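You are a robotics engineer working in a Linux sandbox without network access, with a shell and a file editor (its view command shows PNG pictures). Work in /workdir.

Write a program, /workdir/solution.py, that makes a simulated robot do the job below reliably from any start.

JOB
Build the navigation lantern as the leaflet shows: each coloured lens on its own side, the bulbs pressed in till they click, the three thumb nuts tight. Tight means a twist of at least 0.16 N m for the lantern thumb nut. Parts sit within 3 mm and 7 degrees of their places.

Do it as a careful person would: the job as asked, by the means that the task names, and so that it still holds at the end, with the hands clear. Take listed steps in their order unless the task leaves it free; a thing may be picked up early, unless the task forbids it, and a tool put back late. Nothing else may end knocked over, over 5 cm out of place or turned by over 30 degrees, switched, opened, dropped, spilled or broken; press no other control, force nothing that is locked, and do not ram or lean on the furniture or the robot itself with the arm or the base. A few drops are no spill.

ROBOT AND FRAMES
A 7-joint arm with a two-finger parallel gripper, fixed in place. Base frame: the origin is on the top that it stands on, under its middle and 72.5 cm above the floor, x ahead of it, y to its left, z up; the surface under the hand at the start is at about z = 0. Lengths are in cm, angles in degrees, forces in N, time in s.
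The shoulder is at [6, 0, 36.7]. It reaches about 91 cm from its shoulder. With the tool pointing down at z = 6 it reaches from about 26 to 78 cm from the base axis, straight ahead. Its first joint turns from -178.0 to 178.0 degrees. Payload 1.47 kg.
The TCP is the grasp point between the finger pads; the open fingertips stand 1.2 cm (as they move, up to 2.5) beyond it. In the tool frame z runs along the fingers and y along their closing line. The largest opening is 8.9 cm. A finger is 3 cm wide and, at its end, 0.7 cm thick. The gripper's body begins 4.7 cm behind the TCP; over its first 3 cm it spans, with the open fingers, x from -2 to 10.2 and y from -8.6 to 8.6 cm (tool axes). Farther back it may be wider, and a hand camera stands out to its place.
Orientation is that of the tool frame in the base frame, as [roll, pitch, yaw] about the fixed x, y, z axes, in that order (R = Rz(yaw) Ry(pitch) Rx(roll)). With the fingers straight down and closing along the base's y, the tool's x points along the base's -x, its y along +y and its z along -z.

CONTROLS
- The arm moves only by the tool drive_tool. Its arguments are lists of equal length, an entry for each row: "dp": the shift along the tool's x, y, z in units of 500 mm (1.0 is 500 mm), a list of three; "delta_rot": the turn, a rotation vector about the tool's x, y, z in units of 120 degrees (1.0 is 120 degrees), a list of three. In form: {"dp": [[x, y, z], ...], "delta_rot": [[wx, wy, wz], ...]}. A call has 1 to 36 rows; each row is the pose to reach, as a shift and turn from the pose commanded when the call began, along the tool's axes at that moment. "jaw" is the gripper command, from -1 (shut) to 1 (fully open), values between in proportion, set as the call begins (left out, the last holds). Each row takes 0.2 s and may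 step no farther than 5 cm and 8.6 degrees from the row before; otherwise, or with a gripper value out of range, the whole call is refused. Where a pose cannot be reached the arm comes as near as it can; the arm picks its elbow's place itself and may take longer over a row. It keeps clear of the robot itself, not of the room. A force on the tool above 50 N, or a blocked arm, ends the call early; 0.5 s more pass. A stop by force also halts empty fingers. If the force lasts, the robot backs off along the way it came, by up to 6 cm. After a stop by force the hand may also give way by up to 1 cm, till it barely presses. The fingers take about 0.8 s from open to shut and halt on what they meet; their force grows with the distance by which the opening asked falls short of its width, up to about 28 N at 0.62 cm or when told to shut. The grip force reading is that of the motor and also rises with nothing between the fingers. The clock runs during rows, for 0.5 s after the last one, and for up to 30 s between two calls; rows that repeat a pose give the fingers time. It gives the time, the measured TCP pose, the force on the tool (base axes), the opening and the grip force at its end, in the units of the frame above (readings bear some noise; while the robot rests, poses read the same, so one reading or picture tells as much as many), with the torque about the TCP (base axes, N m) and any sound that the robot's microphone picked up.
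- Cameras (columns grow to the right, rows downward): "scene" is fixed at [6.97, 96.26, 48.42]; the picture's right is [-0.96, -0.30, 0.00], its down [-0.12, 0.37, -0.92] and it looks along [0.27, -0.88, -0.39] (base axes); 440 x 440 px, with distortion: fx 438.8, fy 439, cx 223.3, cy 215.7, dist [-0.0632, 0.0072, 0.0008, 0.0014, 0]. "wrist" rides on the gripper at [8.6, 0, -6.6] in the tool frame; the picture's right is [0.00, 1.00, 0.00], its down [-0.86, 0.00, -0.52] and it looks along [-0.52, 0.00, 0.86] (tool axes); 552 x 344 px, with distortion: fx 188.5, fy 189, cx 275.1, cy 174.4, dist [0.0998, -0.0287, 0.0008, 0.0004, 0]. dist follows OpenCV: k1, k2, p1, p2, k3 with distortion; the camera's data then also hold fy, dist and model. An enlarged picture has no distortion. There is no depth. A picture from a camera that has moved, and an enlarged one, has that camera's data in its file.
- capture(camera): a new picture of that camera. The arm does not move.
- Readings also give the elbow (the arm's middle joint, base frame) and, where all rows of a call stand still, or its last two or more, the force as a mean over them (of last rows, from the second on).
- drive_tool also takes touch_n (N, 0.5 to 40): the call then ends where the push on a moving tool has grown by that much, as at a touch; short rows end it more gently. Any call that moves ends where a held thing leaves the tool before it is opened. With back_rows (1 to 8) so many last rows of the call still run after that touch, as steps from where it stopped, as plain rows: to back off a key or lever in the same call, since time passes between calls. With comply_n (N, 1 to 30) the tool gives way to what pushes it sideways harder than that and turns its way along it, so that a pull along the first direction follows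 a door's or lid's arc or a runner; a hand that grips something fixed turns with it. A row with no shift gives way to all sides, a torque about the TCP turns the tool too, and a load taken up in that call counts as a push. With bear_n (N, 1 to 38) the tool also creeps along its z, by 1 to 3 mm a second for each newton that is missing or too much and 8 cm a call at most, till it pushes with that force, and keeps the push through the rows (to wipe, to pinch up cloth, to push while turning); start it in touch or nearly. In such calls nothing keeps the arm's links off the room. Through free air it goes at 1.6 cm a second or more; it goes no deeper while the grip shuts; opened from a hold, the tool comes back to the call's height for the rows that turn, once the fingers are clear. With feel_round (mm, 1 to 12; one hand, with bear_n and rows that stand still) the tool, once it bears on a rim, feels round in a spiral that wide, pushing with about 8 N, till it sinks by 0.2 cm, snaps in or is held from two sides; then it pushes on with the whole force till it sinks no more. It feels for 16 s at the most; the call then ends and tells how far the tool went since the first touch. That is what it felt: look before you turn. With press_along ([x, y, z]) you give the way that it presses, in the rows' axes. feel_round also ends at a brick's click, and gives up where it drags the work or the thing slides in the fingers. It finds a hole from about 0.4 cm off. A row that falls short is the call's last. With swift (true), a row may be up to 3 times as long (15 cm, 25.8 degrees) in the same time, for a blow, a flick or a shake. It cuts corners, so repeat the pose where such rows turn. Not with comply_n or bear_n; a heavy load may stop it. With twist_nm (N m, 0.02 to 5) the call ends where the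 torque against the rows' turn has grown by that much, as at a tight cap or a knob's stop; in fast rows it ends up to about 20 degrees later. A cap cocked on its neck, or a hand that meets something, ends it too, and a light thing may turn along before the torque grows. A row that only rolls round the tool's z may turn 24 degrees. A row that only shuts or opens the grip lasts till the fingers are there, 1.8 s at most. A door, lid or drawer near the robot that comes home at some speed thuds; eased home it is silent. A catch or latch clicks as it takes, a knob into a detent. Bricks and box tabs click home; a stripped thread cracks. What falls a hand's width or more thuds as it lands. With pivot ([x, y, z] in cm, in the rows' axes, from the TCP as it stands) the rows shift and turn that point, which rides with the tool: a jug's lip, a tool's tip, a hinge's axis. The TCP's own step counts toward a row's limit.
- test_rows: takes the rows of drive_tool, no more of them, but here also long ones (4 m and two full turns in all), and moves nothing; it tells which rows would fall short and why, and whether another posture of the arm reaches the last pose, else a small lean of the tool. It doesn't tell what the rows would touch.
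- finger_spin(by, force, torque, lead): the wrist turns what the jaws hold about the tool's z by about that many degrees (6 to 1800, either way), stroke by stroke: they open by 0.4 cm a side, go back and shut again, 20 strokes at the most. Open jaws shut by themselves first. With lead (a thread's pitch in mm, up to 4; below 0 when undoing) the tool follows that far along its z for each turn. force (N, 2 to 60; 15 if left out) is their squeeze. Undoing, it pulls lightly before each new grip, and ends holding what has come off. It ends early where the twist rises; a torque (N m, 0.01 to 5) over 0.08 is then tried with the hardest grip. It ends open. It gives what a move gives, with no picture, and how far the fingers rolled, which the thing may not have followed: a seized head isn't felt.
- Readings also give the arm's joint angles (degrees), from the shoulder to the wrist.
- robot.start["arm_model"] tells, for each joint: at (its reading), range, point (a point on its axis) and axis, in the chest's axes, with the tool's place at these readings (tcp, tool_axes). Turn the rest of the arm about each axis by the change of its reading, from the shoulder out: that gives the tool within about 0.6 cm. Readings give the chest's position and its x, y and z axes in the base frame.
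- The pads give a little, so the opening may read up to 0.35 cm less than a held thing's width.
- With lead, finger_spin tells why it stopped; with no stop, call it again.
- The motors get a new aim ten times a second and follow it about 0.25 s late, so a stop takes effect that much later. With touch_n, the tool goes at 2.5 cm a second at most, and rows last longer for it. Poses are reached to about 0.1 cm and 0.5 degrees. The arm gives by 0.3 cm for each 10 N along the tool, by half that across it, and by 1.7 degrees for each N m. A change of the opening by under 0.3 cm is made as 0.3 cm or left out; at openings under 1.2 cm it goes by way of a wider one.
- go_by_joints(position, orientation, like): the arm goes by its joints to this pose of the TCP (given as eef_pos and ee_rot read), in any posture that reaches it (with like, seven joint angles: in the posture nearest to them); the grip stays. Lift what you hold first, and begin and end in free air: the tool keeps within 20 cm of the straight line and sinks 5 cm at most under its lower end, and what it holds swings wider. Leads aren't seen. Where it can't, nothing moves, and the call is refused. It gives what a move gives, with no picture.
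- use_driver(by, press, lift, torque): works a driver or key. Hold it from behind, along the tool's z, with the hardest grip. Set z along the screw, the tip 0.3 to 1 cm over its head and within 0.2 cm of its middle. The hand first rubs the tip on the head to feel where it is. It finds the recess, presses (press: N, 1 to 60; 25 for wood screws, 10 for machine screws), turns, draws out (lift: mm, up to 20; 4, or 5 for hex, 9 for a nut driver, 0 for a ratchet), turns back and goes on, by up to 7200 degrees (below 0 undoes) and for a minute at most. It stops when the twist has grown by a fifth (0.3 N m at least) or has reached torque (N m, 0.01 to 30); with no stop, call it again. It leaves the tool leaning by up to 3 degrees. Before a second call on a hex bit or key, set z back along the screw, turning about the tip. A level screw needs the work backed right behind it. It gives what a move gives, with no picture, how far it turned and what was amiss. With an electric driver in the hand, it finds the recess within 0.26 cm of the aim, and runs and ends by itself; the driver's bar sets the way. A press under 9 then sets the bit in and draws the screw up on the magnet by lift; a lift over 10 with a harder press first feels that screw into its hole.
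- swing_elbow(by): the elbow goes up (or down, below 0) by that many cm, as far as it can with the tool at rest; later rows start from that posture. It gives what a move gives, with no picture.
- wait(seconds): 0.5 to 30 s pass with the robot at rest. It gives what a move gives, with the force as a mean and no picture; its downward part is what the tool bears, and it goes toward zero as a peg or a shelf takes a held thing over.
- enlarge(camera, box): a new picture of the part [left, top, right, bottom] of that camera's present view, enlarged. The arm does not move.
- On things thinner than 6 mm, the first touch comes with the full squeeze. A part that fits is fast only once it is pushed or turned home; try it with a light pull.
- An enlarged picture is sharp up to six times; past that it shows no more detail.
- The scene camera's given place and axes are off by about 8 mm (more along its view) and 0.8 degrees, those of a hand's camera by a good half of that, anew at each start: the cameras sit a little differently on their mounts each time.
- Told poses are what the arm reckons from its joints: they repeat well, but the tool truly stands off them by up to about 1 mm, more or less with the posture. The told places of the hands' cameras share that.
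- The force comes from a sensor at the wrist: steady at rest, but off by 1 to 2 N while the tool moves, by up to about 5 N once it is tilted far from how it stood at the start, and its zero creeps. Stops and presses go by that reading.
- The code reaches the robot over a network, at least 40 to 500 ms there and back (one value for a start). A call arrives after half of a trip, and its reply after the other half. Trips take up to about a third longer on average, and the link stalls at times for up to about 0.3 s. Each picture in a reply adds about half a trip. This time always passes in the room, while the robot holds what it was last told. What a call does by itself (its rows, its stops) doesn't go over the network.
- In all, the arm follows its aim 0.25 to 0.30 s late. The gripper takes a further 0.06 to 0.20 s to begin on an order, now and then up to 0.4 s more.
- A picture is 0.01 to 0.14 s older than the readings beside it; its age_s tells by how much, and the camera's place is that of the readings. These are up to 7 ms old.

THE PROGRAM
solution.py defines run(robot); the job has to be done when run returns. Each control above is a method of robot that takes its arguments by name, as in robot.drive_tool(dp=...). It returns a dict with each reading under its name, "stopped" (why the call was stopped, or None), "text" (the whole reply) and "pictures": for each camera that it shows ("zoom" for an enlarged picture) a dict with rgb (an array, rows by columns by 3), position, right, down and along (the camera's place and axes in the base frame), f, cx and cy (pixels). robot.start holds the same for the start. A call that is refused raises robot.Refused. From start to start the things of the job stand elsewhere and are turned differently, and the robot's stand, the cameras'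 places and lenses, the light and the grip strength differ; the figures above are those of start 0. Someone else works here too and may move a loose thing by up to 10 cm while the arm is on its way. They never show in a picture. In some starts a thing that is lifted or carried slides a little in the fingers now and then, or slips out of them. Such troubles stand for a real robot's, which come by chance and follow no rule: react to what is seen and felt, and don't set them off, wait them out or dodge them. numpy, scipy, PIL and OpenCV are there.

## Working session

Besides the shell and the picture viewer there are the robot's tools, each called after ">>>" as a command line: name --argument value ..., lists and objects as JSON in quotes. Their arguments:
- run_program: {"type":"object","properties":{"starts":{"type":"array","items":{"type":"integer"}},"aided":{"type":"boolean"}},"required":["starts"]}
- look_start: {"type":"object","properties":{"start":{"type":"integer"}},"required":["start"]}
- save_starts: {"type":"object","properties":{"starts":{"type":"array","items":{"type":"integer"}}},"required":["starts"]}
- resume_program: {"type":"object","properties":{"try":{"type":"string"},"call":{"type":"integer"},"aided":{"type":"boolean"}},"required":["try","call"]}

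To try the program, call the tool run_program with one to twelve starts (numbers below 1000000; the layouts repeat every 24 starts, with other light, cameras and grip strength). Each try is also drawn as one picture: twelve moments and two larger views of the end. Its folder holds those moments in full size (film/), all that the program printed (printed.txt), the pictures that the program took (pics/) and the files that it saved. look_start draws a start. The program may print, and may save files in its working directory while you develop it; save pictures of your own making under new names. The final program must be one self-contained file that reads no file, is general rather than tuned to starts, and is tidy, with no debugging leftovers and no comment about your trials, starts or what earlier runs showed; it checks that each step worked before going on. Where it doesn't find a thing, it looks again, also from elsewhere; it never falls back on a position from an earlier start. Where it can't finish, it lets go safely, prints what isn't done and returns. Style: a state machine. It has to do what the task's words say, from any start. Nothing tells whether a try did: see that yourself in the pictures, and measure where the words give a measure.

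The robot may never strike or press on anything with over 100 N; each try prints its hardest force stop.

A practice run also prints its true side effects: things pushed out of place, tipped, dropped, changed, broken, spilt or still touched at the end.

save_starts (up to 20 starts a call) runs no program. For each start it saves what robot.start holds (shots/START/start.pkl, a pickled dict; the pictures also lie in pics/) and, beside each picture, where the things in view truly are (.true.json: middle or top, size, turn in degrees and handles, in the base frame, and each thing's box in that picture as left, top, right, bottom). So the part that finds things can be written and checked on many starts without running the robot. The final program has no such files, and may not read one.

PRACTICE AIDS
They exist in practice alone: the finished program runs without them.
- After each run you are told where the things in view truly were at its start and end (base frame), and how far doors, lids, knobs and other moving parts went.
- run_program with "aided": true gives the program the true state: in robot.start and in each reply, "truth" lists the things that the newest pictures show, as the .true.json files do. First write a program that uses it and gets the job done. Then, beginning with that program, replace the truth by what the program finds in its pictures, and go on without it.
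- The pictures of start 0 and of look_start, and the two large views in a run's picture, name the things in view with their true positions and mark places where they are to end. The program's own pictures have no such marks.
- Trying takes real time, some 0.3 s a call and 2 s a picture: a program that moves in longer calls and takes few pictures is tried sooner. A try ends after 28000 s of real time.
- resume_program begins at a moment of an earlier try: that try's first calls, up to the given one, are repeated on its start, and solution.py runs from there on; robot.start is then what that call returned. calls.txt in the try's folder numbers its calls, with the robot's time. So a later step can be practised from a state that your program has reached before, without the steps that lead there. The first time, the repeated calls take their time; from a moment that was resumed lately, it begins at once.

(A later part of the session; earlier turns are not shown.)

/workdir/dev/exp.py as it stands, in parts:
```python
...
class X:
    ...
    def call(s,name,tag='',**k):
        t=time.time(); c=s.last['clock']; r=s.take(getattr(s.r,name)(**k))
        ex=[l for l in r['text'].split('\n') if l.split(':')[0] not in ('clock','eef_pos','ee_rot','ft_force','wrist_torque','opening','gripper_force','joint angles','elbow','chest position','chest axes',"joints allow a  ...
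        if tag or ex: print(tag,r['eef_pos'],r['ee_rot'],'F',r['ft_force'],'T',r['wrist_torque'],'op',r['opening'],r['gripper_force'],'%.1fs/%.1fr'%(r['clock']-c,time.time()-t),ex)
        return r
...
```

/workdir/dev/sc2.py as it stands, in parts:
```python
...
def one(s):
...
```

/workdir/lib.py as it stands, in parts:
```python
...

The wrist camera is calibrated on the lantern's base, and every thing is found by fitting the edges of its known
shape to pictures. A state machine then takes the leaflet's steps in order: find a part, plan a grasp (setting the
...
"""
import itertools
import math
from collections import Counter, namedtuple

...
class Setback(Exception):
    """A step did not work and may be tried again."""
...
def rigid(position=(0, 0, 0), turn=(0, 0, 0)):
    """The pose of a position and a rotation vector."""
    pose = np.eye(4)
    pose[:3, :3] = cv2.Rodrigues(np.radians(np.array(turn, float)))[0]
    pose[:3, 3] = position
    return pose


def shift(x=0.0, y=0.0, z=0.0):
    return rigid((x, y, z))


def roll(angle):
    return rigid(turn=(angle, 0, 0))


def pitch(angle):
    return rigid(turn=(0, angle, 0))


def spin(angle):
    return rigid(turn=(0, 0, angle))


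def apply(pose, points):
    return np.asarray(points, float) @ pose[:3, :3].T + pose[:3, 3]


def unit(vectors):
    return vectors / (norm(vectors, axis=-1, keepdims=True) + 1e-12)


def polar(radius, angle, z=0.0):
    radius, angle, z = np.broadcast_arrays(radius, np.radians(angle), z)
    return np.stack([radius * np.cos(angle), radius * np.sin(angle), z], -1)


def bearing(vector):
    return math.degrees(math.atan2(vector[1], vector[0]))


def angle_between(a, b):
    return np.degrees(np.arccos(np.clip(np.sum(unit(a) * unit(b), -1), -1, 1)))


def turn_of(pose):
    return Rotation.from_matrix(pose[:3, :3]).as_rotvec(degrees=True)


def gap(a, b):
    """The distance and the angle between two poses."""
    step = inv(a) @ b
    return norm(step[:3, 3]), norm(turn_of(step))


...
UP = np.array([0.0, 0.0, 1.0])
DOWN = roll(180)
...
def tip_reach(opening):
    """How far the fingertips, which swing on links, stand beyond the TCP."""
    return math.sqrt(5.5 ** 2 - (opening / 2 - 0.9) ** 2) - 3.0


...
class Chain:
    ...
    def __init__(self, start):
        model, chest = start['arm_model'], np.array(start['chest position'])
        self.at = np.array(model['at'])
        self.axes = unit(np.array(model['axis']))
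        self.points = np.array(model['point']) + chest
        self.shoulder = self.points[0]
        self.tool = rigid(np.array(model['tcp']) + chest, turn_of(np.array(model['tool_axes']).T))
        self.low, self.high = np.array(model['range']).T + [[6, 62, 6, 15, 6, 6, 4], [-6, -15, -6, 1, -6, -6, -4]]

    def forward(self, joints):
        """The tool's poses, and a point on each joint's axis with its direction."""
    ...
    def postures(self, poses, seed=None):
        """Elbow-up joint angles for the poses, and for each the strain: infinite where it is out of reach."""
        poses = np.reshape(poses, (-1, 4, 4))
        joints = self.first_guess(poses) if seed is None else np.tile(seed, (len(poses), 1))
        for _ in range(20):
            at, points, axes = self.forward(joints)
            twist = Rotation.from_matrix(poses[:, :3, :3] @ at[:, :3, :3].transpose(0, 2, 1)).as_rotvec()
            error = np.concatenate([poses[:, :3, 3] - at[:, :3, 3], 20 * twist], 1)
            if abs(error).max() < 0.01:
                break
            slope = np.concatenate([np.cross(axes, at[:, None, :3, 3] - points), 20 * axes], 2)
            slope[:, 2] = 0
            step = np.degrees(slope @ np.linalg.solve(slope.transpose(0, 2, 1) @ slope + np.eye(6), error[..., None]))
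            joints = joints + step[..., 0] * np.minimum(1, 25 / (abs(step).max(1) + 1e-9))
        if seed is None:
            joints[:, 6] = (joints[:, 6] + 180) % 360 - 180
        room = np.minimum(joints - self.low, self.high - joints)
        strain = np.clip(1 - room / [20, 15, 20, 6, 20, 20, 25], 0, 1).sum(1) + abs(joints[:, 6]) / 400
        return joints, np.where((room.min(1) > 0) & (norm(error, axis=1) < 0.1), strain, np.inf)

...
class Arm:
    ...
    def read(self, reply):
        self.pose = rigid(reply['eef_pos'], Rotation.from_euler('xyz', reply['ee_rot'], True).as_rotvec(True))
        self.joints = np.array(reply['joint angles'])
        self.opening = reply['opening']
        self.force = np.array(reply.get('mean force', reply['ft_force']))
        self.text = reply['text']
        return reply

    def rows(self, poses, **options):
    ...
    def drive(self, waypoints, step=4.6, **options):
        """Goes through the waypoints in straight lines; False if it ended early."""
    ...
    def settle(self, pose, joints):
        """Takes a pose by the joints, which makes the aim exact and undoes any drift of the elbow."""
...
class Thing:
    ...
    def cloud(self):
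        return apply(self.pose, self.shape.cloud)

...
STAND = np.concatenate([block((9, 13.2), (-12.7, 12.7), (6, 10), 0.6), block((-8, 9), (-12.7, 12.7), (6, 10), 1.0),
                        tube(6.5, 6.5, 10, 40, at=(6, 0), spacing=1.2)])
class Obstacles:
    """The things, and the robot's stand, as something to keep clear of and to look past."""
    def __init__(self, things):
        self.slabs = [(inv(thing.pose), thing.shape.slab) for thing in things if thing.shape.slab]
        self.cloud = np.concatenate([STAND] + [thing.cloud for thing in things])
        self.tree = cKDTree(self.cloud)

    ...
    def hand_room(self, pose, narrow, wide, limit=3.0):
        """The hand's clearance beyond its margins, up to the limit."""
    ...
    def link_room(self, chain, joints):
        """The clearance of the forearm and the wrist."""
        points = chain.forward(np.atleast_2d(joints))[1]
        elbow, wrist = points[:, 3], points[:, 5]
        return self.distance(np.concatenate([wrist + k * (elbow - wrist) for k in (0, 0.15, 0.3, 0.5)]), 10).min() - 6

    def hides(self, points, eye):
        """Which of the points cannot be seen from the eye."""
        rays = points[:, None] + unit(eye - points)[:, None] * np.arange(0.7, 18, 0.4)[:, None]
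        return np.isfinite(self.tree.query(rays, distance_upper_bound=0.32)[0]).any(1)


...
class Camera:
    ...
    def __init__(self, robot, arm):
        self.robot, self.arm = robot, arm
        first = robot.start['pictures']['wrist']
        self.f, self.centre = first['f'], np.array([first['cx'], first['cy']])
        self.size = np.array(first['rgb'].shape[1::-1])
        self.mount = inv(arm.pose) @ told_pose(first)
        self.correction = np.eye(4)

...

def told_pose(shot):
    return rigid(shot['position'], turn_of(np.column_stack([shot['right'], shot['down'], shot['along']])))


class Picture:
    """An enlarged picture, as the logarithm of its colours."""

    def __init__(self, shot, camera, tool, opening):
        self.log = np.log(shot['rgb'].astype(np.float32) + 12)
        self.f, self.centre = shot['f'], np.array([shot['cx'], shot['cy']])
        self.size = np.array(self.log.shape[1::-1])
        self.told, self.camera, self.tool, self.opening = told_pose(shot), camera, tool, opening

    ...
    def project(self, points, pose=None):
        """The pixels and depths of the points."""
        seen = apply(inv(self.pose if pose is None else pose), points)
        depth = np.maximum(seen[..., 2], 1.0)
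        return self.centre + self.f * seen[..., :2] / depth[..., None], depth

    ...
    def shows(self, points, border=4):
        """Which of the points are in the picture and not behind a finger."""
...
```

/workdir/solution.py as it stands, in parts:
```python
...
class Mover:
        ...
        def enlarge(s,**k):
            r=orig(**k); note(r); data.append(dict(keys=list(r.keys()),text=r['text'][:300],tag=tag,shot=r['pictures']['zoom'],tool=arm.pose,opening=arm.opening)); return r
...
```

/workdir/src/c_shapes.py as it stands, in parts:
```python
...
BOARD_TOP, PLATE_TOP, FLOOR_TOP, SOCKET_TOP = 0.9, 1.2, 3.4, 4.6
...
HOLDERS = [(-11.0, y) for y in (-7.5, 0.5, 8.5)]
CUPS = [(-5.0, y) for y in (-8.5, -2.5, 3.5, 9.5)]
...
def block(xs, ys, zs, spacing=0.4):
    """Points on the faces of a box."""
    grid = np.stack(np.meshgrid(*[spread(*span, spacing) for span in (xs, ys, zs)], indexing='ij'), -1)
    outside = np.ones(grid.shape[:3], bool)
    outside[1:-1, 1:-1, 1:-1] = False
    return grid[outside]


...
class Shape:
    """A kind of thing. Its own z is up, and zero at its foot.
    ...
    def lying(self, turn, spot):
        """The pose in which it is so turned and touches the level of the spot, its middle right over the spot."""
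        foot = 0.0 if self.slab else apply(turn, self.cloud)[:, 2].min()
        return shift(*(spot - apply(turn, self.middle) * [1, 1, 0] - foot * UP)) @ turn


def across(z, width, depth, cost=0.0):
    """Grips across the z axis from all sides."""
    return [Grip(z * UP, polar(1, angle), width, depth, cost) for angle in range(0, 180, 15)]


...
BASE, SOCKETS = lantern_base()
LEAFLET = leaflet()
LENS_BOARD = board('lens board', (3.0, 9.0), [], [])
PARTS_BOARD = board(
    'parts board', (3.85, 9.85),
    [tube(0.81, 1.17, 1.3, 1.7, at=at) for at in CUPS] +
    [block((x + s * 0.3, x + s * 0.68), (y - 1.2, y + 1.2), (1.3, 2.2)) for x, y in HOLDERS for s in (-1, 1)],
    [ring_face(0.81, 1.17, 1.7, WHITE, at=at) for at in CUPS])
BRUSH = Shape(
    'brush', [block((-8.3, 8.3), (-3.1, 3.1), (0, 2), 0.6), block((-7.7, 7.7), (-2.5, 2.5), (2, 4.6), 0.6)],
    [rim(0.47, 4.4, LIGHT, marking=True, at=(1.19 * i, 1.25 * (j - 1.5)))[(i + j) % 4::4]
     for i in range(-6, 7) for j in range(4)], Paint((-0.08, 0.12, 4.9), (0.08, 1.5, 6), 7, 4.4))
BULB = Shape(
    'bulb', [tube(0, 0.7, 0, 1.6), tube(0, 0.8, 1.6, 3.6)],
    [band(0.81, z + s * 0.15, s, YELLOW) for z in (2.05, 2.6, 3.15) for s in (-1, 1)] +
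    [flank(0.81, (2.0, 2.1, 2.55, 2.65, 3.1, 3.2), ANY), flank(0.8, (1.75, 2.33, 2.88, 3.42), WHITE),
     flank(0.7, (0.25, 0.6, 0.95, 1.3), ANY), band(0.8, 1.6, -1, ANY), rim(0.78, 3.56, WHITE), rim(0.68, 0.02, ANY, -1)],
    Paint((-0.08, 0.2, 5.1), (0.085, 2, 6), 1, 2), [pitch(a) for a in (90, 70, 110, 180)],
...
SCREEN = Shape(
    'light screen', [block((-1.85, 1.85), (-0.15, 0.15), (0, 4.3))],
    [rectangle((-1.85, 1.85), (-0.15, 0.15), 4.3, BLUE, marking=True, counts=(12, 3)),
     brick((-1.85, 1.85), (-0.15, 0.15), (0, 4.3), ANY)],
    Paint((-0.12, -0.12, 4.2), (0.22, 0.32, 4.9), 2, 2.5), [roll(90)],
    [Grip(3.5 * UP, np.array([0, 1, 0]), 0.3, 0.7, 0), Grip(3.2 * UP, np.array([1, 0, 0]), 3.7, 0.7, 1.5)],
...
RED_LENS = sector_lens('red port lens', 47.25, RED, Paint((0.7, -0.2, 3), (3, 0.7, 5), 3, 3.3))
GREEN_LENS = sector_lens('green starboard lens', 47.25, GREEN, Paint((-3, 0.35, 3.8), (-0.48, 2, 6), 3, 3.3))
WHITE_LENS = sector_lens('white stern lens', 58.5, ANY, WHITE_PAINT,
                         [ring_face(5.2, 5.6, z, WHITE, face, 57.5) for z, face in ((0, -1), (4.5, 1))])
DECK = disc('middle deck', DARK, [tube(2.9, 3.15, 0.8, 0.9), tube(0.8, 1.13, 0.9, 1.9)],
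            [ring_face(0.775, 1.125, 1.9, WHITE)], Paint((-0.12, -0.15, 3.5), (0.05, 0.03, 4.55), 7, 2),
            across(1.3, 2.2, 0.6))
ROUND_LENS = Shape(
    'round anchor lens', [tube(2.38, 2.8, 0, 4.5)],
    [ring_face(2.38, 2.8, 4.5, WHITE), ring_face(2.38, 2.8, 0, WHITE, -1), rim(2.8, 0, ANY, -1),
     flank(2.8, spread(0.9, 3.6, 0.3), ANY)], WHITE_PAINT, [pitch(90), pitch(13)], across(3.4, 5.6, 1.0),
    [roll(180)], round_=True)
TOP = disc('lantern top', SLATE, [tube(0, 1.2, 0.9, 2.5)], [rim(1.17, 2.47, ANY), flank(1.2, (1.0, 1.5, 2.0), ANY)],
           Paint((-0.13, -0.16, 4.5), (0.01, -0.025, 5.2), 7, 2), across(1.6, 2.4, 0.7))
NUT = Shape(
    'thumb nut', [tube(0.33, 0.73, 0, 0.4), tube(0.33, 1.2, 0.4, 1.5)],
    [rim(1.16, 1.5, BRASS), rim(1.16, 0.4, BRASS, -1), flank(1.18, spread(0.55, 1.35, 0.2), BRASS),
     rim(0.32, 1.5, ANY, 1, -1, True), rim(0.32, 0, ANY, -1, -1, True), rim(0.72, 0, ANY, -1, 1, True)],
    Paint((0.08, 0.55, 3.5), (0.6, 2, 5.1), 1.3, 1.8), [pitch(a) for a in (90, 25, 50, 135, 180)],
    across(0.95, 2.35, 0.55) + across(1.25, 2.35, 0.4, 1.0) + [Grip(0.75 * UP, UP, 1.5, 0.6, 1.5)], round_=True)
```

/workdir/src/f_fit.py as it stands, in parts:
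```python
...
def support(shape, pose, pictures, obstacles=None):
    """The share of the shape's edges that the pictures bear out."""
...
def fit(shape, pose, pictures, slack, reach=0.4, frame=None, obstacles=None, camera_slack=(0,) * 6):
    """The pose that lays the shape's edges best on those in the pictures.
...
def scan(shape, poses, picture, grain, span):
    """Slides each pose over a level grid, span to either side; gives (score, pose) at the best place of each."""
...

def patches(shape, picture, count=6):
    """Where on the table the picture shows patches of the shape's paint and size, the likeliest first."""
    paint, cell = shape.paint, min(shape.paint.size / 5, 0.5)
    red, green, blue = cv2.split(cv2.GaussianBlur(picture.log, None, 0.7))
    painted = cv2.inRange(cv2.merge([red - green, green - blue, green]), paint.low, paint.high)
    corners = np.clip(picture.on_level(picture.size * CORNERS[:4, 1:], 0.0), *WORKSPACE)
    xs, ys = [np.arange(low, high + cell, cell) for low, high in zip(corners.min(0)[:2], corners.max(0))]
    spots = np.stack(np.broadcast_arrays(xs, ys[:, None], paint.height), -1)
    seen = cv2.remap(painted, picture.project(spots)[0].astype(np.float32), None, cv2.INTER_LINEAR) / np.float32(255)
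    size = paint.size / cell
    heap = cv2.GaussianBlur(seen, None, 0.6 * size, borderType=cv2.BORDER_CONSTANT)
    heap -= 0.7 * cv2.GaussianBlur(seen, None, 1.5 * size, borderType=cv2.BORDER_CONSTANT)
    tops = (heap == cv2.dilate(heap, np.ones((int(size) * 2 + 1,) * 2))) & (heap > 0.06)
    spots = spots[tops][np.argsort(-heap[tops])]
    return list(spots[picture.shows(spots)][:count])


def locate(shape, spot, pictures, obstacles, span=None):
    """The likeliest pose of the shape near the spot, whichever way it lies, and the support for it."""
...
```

```bash
cd /workdir && ls runs/020_start1/pics | head -8 && python3 - <<'E'
s=open('src/f_fit.py').read()
s=s.replace('''def patches(shape, picture, count=6):
    """Where on the table the picture shows patches of the shape's paint and size, the likeliest first."""
''','''def patches(shape, picture, known):
    """Where the picture shows patches of the shape's paint and size beside the known things: (weight, spot)."""
''')
s=s.replace('''    corners = np.clip(picture.on_level''','''    for cloud in [STAND] + [thing.cloud for thing in known]:
        pixels, depth = picture.project(cloud[::3])
        if depth.min() > 1:
            cv2.fillConvexPoly(painted, cv2.convexHull(pixels.round().astype(np.int32)), 0)
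    corners = np.clip(picture.on_level''')
s=s.replace('''    spots = spots[tops][np.argsort(-heap[tops])]
    return list(spots[picture.shows(spots)][:count])
''','''    return [patch for patch, shown in zip(zip(heap[tops], spots[tops]), picture.shows(spots[tops])) if shown]
''')
open('src/f_fit.py','w').write(s)

s=open('src/c_shapes.py').read()
s=s.replace('''

def across(''','''
    def standard(self, pose):
        """Of the poses that look like this one the most upright, made quite upright if it nearly is."""
        pose = max((pose @ turn for turn in self.alike), key=lambda other: other[2, 2])
        axis, middle = pose[:3, 2], apply(pose, self.middle)
        tilt = angle_between(axis, UP)
        if tilt < math.degrees(0.12 / self.radius):
            turn = spin(bearing(pose[:3, 0]))
        elif self.round:
            turn = spin(bearing(axis)) @ pitch(tilt)
        else:
            return pose
        return shift(*middle) @ turn @ shift(*-self.middle)


def across(''',1)
open('src/c_shapes.py','w').write(s)

s=open('src/e_camera.py').read()
a=s.index("        self.mount = inv"); b=s.index("def told_pose")
s=s[:a]+'''        self.mounts = [inv(arm.pose) @ told_pose(first)]
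        self.mount, self.correction = self.mounts[0], np.eye(4)

    def shoot(self, point, radius):
        """An enlarged picture of what lies within the radius of the point.

        The camera's told place is steadier than the tool's, so the arm takes its bearings from each picture.
        """
        x, y, depth = apply(inv(self.arm.pose @ self.mount @ self.correction), point)
        depth = max(depth, 3.0)
        middle = np.clip(self.centre + self.f * np.array([x, y]) / depth, 30, self.size - 30)
        half = max(self.f * radius / depth * (1 + (x * x + y * y) / depth ** 2), 30)
        box = np.concatenate([np.maximum(middle - half, 0), np.minimum(middle + half, self.size)])
        shot = self.robot.enlarge(camera='wrist', box=[int(v) for v in box])['pictures']['zoom']
        if self.arm.pose is not self.arm.aim:
            self.mounts.append(inv(self.arm.pose) @ told_pose(shot))
            mean = np.mean(self.mounts, 0)
            self.mount = rigid(mean[:3, 3], turn_of(mean))
        self.arm.pose = self.arm.aim = told_pose(shot) @ inv(self.mount)
        return Picture(shot, self, self.arm.pose, self.arm.opening)


'''+s[b:]
s=s.replace("tool, opening\n\n    @property","tool, opening\n        self.number = DEBUG.number()  # DEBUG\n\n    @property",1)
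open('src/e_camera.py','w').write(s)
E
cat > src/g_motion.py <<'E'


# --------------------------------------------------------------------------------------------------------- motion

Held = namedtuple('Held', 'thing pose grip')


class Mover:
    """Moves the hand through free air, clear of the known things."""

    def __init__(self, arm, camera, things):
        self.arm, self.chain, self.camera, self.things = arm, arm.chain, camera, things
        self.held = None

    def obstacles(self, *left_out):
        left_out += (self.held.thing,) if self.held else ()
        return Obstacles([thing for thing in self.things if thing not in left_out])

    def room(self, obstacles, pose, joints):
        """The clearance of the arm, the hand and what it holds."""
        room = min(obstacles.hand_room(pose, self.arm.opening, self.arm.opening),
                   obstacles.link_room(self.chain, joints))
        if self.held and room > 0:
            room = min(room, obstacles.distance(apply(pose @ self.held.pose, self.held.thing.shape.cloud[::3])).min())
        return room

    def raised(self, joints, height):
        """The joints for the nearest pose in easy reach that is at least so high."""
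        pose = self.chain.forward(joints[None])[0][0]
        if pose[2, 3] > height - 0.5:
            return joints
        outward = unit((pose[:3, 3] - 20 * pose[:3, 2] - self.chain.shoulder) * [1, 1, 0])
        poses = [rigid((height - pose[2, 3]) * UP + k * outward) @ pose for k in (0, 1.5, -2, 3, 5, -5, 8, 12, -10)]
        options, strain = self.chain.postures(poses, joints)
        return options[np.argmin(strain + 0.4 * np.arange(len(poses)))] if np.isfinite(strain).any() else joints

    def sweep(self, stops):
        """Joints at short steps along the straight ways from stop to stop."""
        path = [stops[0]]
        for a, b in zip(stops, stops[1:]):
            poses = self.chain.forward(np.linspace(a, b, 13))[0]
            distance, angle = 12 * np.max([gap(*pair) for pair in zip(poses, poses[1:])], 0)
            path += list(np.linspace(a, b, 2 * math.ceil(max(distance / 4.2, angle / 7) - 0.02) + 1)[1:])
        return np.array(path)

    def clear_way(self, start, end, obstacles):
        """The poses along the lowest way between two postures that leaves room, less of it only near its ends."""
        ends = self.chain.forward(np.array([start, end]))[0]
        rooms = np.array([self.room(obstacles, *at) for at in zip(ends, (start, end))])
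        lowest = 0 if gap(*ends)[0] < 5 else np.clip(ends[1, 2, 3], 14, 22)
        for height in [lowest] + [height for height in (18, 22, 26, 31, 37, 44) if height > lowest]:
            joints = self.sweep([start, self.raised(start, height), self.raised(end, height), end])
            poses = self.chain.forward(joints)[0]
            needed = (rooms - 0.15 + 0.1 * norm(poses[:, None, :3, 3] - ends[:, :3, 3], axis=2)).min(1)
            if all(self.room(obstacles, *at) > min(room, 1.5) for *at, room in zip(poses, joints, needed)):
                return list(poses[2::2])
        raise Setback('no clear way for the arm')

    def travel(self, goal):
        """Goes to a pose in free air."""
        start, end = self.chain.postures([self.arm.aim, goal])[0]
        start[6] += 360 * round((self.arm.joints[6] - start[6]) / 360)
        arrived = self.arm.drive(self.clear_way(start, end, self.obstacles())[:-1] + [goal])
        if not arrived and 'out of reach' not in self.arm.text:
            raise Setback('the arm was stopped on its way')
        if not arrived or abs(self.arm.joints - end).max() > 25:
            DEBUG.say('travel', arrived, self.arm.joints.round(), end.round())  # DEBUG
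            if not (goal[2, 3] > 12 and self.arm.settle(goal, end) or arrived):
                raise Setback('the arm could not follow its way')

    def look_from(self, point, distance=26.0, slant=15.0, sight=(20, 0), unlike=(), ignoring=()):
        """Takes the camera to where it sees the point, about so far from the vertical, and not as from unlike.

        The sight tells how far the line of sight is off the tool's axis: toward the fingers, and sideways.
        """
        back = apply(roll(sight[1]) @ pitch(-sight[0]), -UP)
        options = []
        for heading, lean, reach in itertools.product(range(0, 360, 15), range(-30, 60, 10), (1, 1.25)):
            turn = spin(heading) @ DOWN @ pitch(lean)
            toward = apply(turn, back)
            if all(angle_between(toward, eye - point) > 30 for eye in unlike):
                eye = point + reach * distance * toward
                options.append((rigid(eye - apply(turn, self.camera.mount[:3, 3])) @ turn,
                                abs(angle_between(toward, UP) - slant) / 25 + 3 * (reach - 1), eye))
        joints, strain = self.chain.postures([pose for pose, _, _ in options])
        costs = strain + [cost for _, cost, _ in options] + abs(joints - self.arm.joints).max(1) / 100
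        obstacles, screens = self.obstacles(), self.obstacles(*ignoring)
        spots = point + 0.8 * np.vstack([np.eye(3), -np.eye(3)[:2]])
        lowest, best = np.inf, None
        for i in np.argsort(costs):
            if costs[i] >= lowest:
                break
            cost = costs[i] + 4 * screens.hides(spots, options[i][2]).mean()
            if cost < lowest and self.room(obstacles, options[i][0], joints[i]) > 2:
                lowest, best = cost, options[i][0]
        if best is None:
            raise Setback('no place to look from')
        self.travel(best)
E
cat > src/h_scout.py <<'E'


# ---------------------------------------------------------------------------------------------------------- scout

STOCK = {DECK: 1, TOP: 1, RED_LENS: 1, GREEN_LENS: 1, BULB: 4, NUT: 3, ROUND_LENS: 1, WHITE_LENS: 1, SCREEN: 3}
CALIBRATION_VIEWS = [(32, 0, (20, 0)), (20, 25, (32, 0)), (22, 30, (0, 30)), (44, 30, (30, 0)), (22, 30, (0, -30)),
                     (19, 10, (15, 0)), (26, 42, (20, 0))]
ANYWAY = (1, 1, 1, 10, 10, 10)
LEVEL = (1, 1, 0.03, 0, 0, 5)


class Scout:
    """Finds the things, and keeps their poses up to date."""

    def __init__(self, mover):
        self.mover, self.arm, self.camera, self.things = mover, mover.arm, mover.camera, mover.things
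        self.searches = 0

    def all(self, *shapes):
        return [thing for thing in self.things if thing.shape in shapes]

    def missing(self):
        return [shape for shape, count in STOCK.items() if len(self.all(shape)) < count]

    def overview(self, azimuths):
        """Wide pictures from high above the table."""
        pictures = []
        for azimuth in azimuths:
            pose = rigid(self.arm.chain.shoulder * [1, 1, 0] + polar(42, azimuth, 45)) @ spin(azimuth) @ DOWN @ pitch(30)
            if not self.arm.settle(pose, self.arm.chain.postures(pose)[0][0]):
                self.mover.travel(pose)
            pictures.append(self.camera.shoot(apply(pose @ self.camera.mount, 40 * UP), 100))
        return pictures

    def survey(self):
        """Finds the leaflet, the base and the boards, calibrates the camera, and looks over both boards."""
        self.arm.drive([shift(z=max(0.0, 40 - self.arm.aim[2, 3])) @ self.arm.aim])
        self.things.clear()
        pictures, needed = [], [LEAFLET, BASE, PARTS_BOARD, LENS_BOARD]
        for azimuths in ((-50, 0, 50), (90, 25, -25, -90)):
            pictures += self.overview(azimuths)
            needed = [shape for shape in needed if not self.find_scenery(shape, pictures)]
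            if not needed:
                break
        else:
            raise Setback('no sight of the ' + needed[0].name)
        self.calibrate(self.all(BASE)[0])
        self.find_scenery(BRUSH, pictures)
        parts, lenses = self.all(PARTS_BOARD) + self.all(LENS_BOARD)
        if parts.pose[:3, 0] @ lenses.pose[:3, 0] < 0:
            lenses.pose = lenses.pose @ spin(180)
        for thing in self.all(LEAFLET, PARTS_BOARD, LENS_BOARD):
            thing.pose = fit(thing.shape, thing.pose, pictures, LEVEL, 1.0)
        self.search(lenses.middle, [TOP, RED_LENS, GREEN_LENS, ROUND_LENS, WHITE_LENS])
        self.search(parts.middle, [DECK, BULB, NUT, SCREEN])

    def find_scenery(self, shape, pictures):
        """Looks for a large thing that stands on the table, and tells if it was there."""
        found = [locate(shape, spot, [picture] + [other for other in pictures if other is not picture], None)
                 for picture in pictures for spot in likeliest(patches(shape, picture, self.things), 2)]
        score, pose = max(found, key=lambda item: item[0], default=(0, None))
        DEBUG.note('scenery', shape, pose, pictures, score)  # DEBUG
        if score > (0.5 if shape in (PARTS_BOARD, LENS_BOARD) else 0.38):
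            self.things.append(Thing(shape, pose))
            return True
        return False

    def calibrate(self, base):
        """Fits the camera's place on the hand, with the base's pose, to varied views of the sockets."""
        pictures = []
        for distance, slant, sight in CALIBRATION_VIEWS:
            point = apply(base.pose, SOCKET_TOP * UP)
            self.mover.look_from(point, distance, slant, sight, [seen.eye for seen in pictures[-2:]], [base])
            if not pictures:
                base.pose = locate(BASE, point, [self.camera.shoot(point, 13)], None)[1]
            pictures.append(self.camera.shoot(point, 5))
        for reach in (0.8, 0.3, 0.1):
            base.pose = fit(SOCKETS, shift(z=-base.pose[2, 3]) @ base.pose, pictures, (2, 2, 0.05, 0, 0, 5), reach,
                            camera_slack=(0.5, 0.5, 0.5, 0.7, 0.7, 0.7))
        scores = [support(SOCKETS, base.pose, [picture]) for picture in pictures]
        DEBUG.note('calibrated', SOCKETS, base.pose, pictures, *scores, self.camera.correction)  # DEBUG
        if sorted(scores)[1] < 0.5:
            self.camera.correction = np.eye(4)
            raise Setback('the views of the base do not agree')

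    def search(self, point, shapes, slant=0.0):
        """Looks over the table around the point for missing parts of these shapes."""
        self.mover.look_from(point, 38, slant, ignoring=self.things)
        tiles = [self.camera.shoot(point + [x, y, 1], 14) for x in (-12, 12) for y in (-12, 12)]
        for board in self.all(PARTS_BOARD, LENS_BOARD):
            if norm(board.middle - point) < 12:
                board.pose = fit(board.shape, board.pose, tiles, LEVEL, 1.0)
        if not self.all(BRUSH):
            self.find_scenery(BRUSH, tiles)
        for shape in [shape for shape in STOCK if shape in shapes]:
            known = [thing for thing in self.things if not thing.shape.slab]
            spots = self.berths(shape) + likeliest([patch for tile in tiles for patch in patches(shape, tile, known)], 7)
            for spot in spots:
                if (shape in self.missing() and any(tile.shows(spot) for tile in tiles)
                        and all(norm((other.middle - spot)[:2]) > 1.4 for other in self.all(shape))):
                    self.examine(shape, spot)

    def berths(self, shape):
        """The spots on the parts board that are made for the shape."""
        spots = {BULB: CUPS, SCREEN: HOLDERS}.get(shape, [])
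        return [apply(self.all(PARTS_BOARD)[0].pose, (x, y, BOARD_TOP + shape.middle[2])) for x, y in spots]

    def examine(self, shape, spot):
        """Adds a thing of that shape if an enlarged picture shows one at the spot."""
        picture = self.camera.shoot(spot, 1.3 * shape.radius + 1.5)
        score, pose = locate(shape, spot, [picture], self.mover.obstacles())
        DEBUG.note('examine', shape, pose, [picture], score)  # DEBUG
        if score > 0.6:
            thing = Thing(shape, shape.standard(pose))
            if all(norm(other.middle - thing.middle) > 1.2 for other in self.things):
                self.things.append(thing)

    def hunt(self, shape, last_seen):
        """Looks for a missing part: where one was last seen, then all over the table, from ever other sides."""
        boards = self.all(PARTS_BOARD, LENS_BOARD)
        points = [board.middle for board in boards[::1 if shape in (DECK, BULB, NUT, SCREEN) else -1]]
        points += [apply(board.pose, (x, y, 0)) for board in boards for x in (16, -16) for y in (-20, 20)]
        for point in last_seen + points:
            self.searches += 1
            count = len(self.all(shape))
            try:
                self.search(point * [1, 1, 0], [other for other in self.missing() if other is not SCREEN] + [shape],
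                            (25, 0, 35)[self.searches % 3])
            except Setback as setback:
                print('Could not look there:', setback)
            if len(self.all(shape)) > count:
                return
        raise Setback('no sight of a ' + shape.name)

    def views(self, point, radius, slants, ignoring):
        """Close pictures of a place from different sides."""
        pictures = []
        sight = (0, 0) if self.mover.held else (20, 0)
        for slant in slants:
            self.mover.look_from(point, 25, slant, sight, [picture.eye for picture in pictures], ignoring)
            pictures.append(self.camera.shoot(point, radius))
        return pictures

    def inspect(self, thing):
        """Measures a loose part from two sides; forgets it if it is not there."""
        shape = thing.shape
        pictures = self.views(thing.middle, 1.2 * shape.radius + 1.5, (15, 30), [thing])
        obstacles = self.mover.obstacles(thing)
        poses = [locate(shape, thing.middle, pictures, obstacles)[1], thing.pose]
        poses = [fit(shape, pose, pictures, ANYWAY, 0.15, obstacles=obstacles) for pose in poses if pose is not None]
        score, pose = max([(min(support(shape, pose, [picture], obstacles) for picture in pictures), pose)
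                           for pose in poses], key=lambda item: item[0])
        DEBUG.note('inspect', shape, pose, pictures, score)  # DEBUG
        if score < 0.45:
            self.things.remove(thing)
            return False
        thing.pose = shape.standard(turned_by_holes(shape, pose, pictures) if shape in (DECK, TOP) else pose)
        return True


def likeliest(found, count):
    """The spots of the weightiest patches, but none twice."""
    spots = []
    for _, spot in sorted(found, key=lambda patch: -patch[0]):
        if all(norm(spot - other) > 1.2 for other in spots):
            spots.append(spot)
    return spots[:count]


def turned_by_holes(shape, pose, pictures):
    """The pose of a disc with its holes where the pictures show them."""
    holes = Shape('holes', [shape.cloud], [shape.edges[(shape.edges[:, 2] == 0.5) & (shape.edges[:, 12] > 0)]],
                  shape.paint)
    poses = [pose for _, pose in scan(holes, [pose @ spin(angle) for angle in range(360)], pictures[0], 0.15, 0)[:30:3]]
    poses = [fit(holes, pose, pictures, (0, 0, 0, 0, 0, 3), 0.2, frame=pose) for pose in poses]
    pose = max(poses, key=lambda pose: support(holes, pose, pictures))
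    DEBUG.note('holes', shape, pose, pictures, support(holes, pose, pictures))  # DEBUG
    return fit(shape, pose, pictures, ANYWAY, 0.08)
E
cat > src/i_plan.py <<'E'


# -------------------------------------------------------------------------------------------------------- planning

# Goals: poses for a part and their costs, how far the tool may lean there, and from how high it must come down.
Goals = namedtuple('Goals', 'poses costs lean rise')
# A move: a grasp (the tool's pose in the part's frame), the grip that it takes, and the goal.
Move = namedtuple('Move', 'grasp grip goal')

APPROACH = 4.5
MOST_LEAN = 62.0


def jaw_room(grip):
    """The opening with which the fingers come to a grip and leave it."""
    return max(grip.width + 0.85, 1.3)


def lifted(pose, height):
    """The tool's pose, or poses, moved up along the pads."""
    closing = pose[..., :3, 1]
    pose = pose.copy()
    pose[..., :3, 3] += height * unit(UP - closing * closing[..., 2:])
    return pose


def leaning(poses):
    return angle_between(poses[..., :3, 2], -UP)


@functools.lru_cache(None)
def all_grasps(shape):
    """Every grasp of a shape, its grip's number and its cost: each grip, leaning any way, anywhere on the pads."""
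    leans = np.array([pitch(lean) for lean in range(0, 360, 10)])
    spots = list(itertools.product((0, 0.55, -0.55, 1.05, -1.05), (1, 0.7, 0.35)))
    grasps, numbers, costs = [], [], []
    for (number, grip), sign in itertools.product(enumerate(shape.grips), (1, -1)):
        along = -UP if grip.closing[2] == 0 else polar(1, 0)
        frame = shift(*grip.point)
        frame[:3, :3] = np.column_stack([np.cross(sign * grip.closing, along), sign * grip.closing, along])
        for side, share in spots:
            grasps.append(frame @ leans @ shift(side, 0, share * grip.depth - tip_reach(grip.width)))
            numbers += [number] * len(leans)
            costs += [grip.cost + 0.5 * abs(side) + 2 * (1 - share)] * len(leans)
    return np.concatenate(grasps), np.array(numbers), np.array(costs)


class Planner:
    """Chooses how to grasp a part and where to take it."""

    def __init__(self, mover, scout):
        self.mover, self.chain, self.scout = mover, mover.chain, scout

    def plan(self, thing, seats):
        """A move to a seat; else to where the part stands well; else to where it can be stood up next."""
        move = self.pair(thing, seats) or self.pair(thing, self.parking(thing))
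        if move or thing.shape is SCREEN:
            return move
        for rest, heading in itertools.product(thing.shape.rests[1:2], range(0, 360, 45)):
            move = self.pair(thing, self.parking(thing, spin(heading) @ rest))
            if move:
                parked = Thing(thing.shape, move.goal)
                if self.pair(parked, self.parking(thing), instead_of=thing):
                    return move
        return None

    def parking(self, thing, turn=None):
        """Free places on the boards where the part can be set down: upright, unless a turn is given."""
        shape, boards = thing.shape, self.scout.all(PARTS_BOARD, LENS_BOARD)
        if shape is SCREEN:
            others = [other.middle for other in self.scout.all(SCREEN) if other is not thing]
            poses = [rigid(berth - shape.middle[2] * UP) @ spin(bearing(boards[0].pose[:3, 1]) + angle)
                     for berth in self.scout.berths(SCREEN) for angle in (0, 180)
                     if all(norm(berth - other) > 3 for other in others)]
            return Goals(np.reshape(poses, (-1, 4, 4)), np.array([awkwardness(pose[:3, 3]) for pose in poses]),
                         MOST_LEAN, APPROACH)
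        obstacles, inside = self.mover.obstacles(thing), 12.5 - min(shape.radius, 5)
        spots = np.concatenate([apply(board.pose, block((-inside, inside), (-inside, inside), (BOARD_TOP,) * 2, 2.0))
                                for board in boards])
        rooms = obstacles.tree.query(spots + 0.8 * UP)[0] - shape.radius
        costs = np.where(rooms > 0.6, awkwardness(spots) - np.minimum(rooms, 6) / 5, np.inf)
        chosen = likeliest([(-cost, spot) for cost, spot in zip(costs, spots) if np.isfinite(cost)], 16)[::4]
        turns = [spin(heading) for heading in range(0, 360, 20)] if turn is None else [turn]
        drops = (0, 0.45) if shape is NUT else (0,)
        options = [(shape.lying(turn, spot + drop * UP), 0.2 * rank + 3 * drop)
                   for rank, spot in enumerate(chosen) for turn in turns for drop in drops]
        return Goals(np.reshape([pose for pose, _ in options], (-1, 4, 4)), np.array([cost for _, cost in options]),
                     MOST_LEAN, APPROACH)

    def pair(self, thing, goals, instead_of=None):
        """The best move that picks the part up and takes it to one of the goals, if there is one."""
        if not len(goals.poses):
            return None
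        grasps, numbers, costs = all_grasps(thing.shape)
        picks = thing.pose @ grasps
        end_leans = np.degrees(np.arccos(np.clip(-grasps[:, :3, 2] @ goals.poses[:, 2, :3].T, -1, 1))).min(1)
        costs = costs + (leaning(picks) / 40) ** 2 + (end_leans / 40) ** 2 + 3 * abs(picks[:, 2, 1])
        chosen = np.flatnonzero((leaning(picks) < MOST_LEAN) & (end_leans < goals.lean) & (abs(picks[:, 2, 1]) < 0.7))
        if not len(chosen):
            return None
        joints, strain = self.reach(picks[chosen], APPROACH)
        others = self.mover.obstacles(thing, instead_of)
        around = Obstacles(others.things + [thing])
        lowest, best, tries = np.inf, None, 0
        for k in np.argsort(costs[chosen] + strain):
            grasp, grip, cost = grasps[chosen[k]], thing.shape.grips[numbers[chosen[k]]], costs[chosen[k]] + strain[k]
            if cost >= lowest or tries > (40 if best else 400):
                break
            opening = jaw_room(grip)
            cost += self.crowding(around, picks[chosen[k]], joints[k], opening - 0.1, opening, APPROACH)
            if cost < lowest:
                tries += 1
                extra, goal = self.placing(grasp, grip, goals, others)
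                if cost + extra < lowest:
                    lowest, best = cost + extra, Move(grasp, grip, goal)
        return best

    def placing(self, grasp, grip, goals, obstacles):
        """The goal that is best reached with this grasp, and its cost."""
        ends = goals.poses @ grasp
        chosen = np.flatnonzero(leaning(ends) < goals.lean)
        lowest, best = np.inf, None
        if len(chosen):
            joints, strain = self.reach(ends[chosen], goals.rise)
            costs = goals.costs[chosen] + strain
            for k in np.argsort(costs)[:30]:
                if costs[k] >= lowest:
                    break
                cost = costs[k] + self.crowding(obstacles, ends[chosen[k]], joints[k], grip.width, jaw_room(grip),
                                                goals.rise)
                if cost < lowest:
                    lowest, best = cost, goals.poses[chosen[k]]
        return lowest, best

    def reach(self, poses, rise):
        """The joints for the poses, and the strain there or above them, whichever is greater."""
        joints, strain = self.chain.postures(np.concatenate([poses, lifted(poses, rise)]))
        return joints[:len(poses)], strain.reshape(2, -1).max(0)

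    def crowding(self, obstacles, pose, joints, narrow, wide, rise):
        """A cost for how near the hand comes to anything on its way down to the pose: infinite if it touches."""
        room = 0.4
        for height in [0, 0.7] + list(np.arange(1.5, rise + 0.7, 1.5)):
            room = min(room, obstacles.hand_room(lifted(pose, height), narrow, wide, 0.4))
            if room < 0:
                return np.inf
        return 2.5 * (0.4 - room) if obstacles.link_room(self.chain, joints) > 0.5 else np.inf


def awkwardness(points):
    """How far the points are from the middle of the arm's reach."""
    return abs(norm(points[..., :2] - [6, 0], axis=-1) - 42) / 20
E
sed -i 's/^import itertools/import functools\nimport itertools/; s/^from collections import Counter, namedtuple/from collections import Counter, namedtuple\nfrom enum import Enum/' src/a_head.py
sed -i 's/^        self.slabs = \[(inv/        self.things = things\n        self.slabs = [(inv/' src/d_world.py
cat > dev/debug.py <<'E'


class DEBUG:
    import pickle, time
    count, trace, clock, t0, quiet = 0, [], 0, time.time(), False

    @classmethod
    def number(c):
        c.count += 1
        return c.count - 1

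    @classmethod
    def fmt(c, v):
        if isinstance(v, np.ndarray) and v.shape == (4, 4):
            return '(%.2f %.2f %.2f|h%.1f t%.1f)' % (*v[:3, 3], bearing(v[:3, 0]), angle_between(v[:3, 2], UP))
        if isinstance(v, np.ndarray):
            return '[' + ' '.join('%.3g' % (round(x, 2) + 0) for x in v.ravel()) + ']'
        return '%.2f' % v if isinstance(v, float) else str(v)

    @classmethod
    def say(c, *a):
        if not c.quiet:
            with open('log.txt', 'a') as f:
                f.write('%d/%d ' % (c.clock, c.time.time() - c.t0) + ' '.join(map(c.fmt, a)) + '\n')

    @classmethod
    def note(c, label, shape, pose, pictures, *a):
        if c.quiet:
            return
        c.say('#%d' % len(c.trace), label, shape.name, pose, *a)
        c.trace.append((label, shape.name, pose, [(p.number, p.told, p.f, p.centre, p.tool, p.opening) for p in pictures], pictures[0].camera.correction))
        c.pickle.dump(c.trace, open('trace.pkl', 'wb'))

    @classmethod
    def reply(c, r):
        c.clock = r.get('clock', c.clock)
        known = ('clock', 'eef_pos', 'ee_rot', 'ft_force', 'wrist_torque', 'opening', 'gripper_force', 'joint angles', 'elbow', 'chest', 'mean force', 'picture', 'text', 'arm_model', 'truth')
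        odd = [(k + ': ' + str(v))[:150] for k, v in r.items() if not k.startswith(known) and v is not None]
        if odd:
            c.say('   >', np.array(r['eef_pos']), 'F', np.array(r['ft_force']), 'op', r['opening'], *odd)
E
python3 - <<'E'
s=open('/workdir/src/b_arm.py').read()
s=s.replace("        self.text = reply['text']\n","        self.text = reply['text']\n        DEBUG.reply(reply)  # DEBUG\n")
open('/workdir/src/b_arm.py','w').write(s)
E
cat > dev/mk.sh <<'E'
#!/bin/bash
# lib.py always; "d": solution.py with logging; "f": final solution.py
cd /workdir; cat src/[a-z]_*.py dev/debug.py > lib.py
if [ "$1" = d ]; then cp lib.py solution.py; fi
if [ "$1" = f ]; then cat src/[a-z]_*.py | grep -v '# DEBUG$' > solution.py; fi
E
dev/mk.sh; cd dev; echo "DEBUG.quiet=True" >> off.py; python3 sc2.py | tail -12
```

```text
000_scene.json
000_scene.png
000_wrist.json
000_wrist.png
003_zoom.json
003_zoom.png
006_zoom.json
006_zoom.png
middle deck  9 sup [0.791 0.898] single [0.79  0.916] err [-0.005 -0.024 -0.014] mad [0.076 0.087 0.02 ] 1err 0.2 t 1.5
red port len 9 sup [0.704 0.771] single [0.704 0.788] err [-0.025 -0.042  0.017] mad [0.07  0.056 0.04 ] 1err 0.3 t 4.5
round anchor 9 sup [0.89  0.939] single [0.937 0.957] err [ 0.004 -0.003  0.023] mad [0.054 0.072 0.025] 1err 0.3 t 1.9
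thumb nut    19 sup [0.828 0.904] single [0.802 0.887] err [-0.005 -0.014  0.012] mad [0.074 0.085 0.024] 1err 0.3 t 1.1
white stern  9 sup [0.844 0.868] single [0.809 0.899] err [ 0.027 -0.023  0.024] mad [0.044 0.088 0.016] 1err 0.2 t 4.2
1 bulb 0.85 [-0.126  0.04  -0.08 ] -3
2 bulb 0.89 [-0.03  -0.087 -0.008] -3
2 bulb 0.89 [-0.022 -0.081 -0.02 ] -3
8 bulb 0.84 [ 0.027  0.097 -0.009] -3
11 bulb 0.88 [ 0.147 -0.015  0.037] -3
11 thumb nut 0.83 [ 0.116 -0.002  0.008] 6
17 bulb 0.88 [-0.115  0.067  0.065] -3
```

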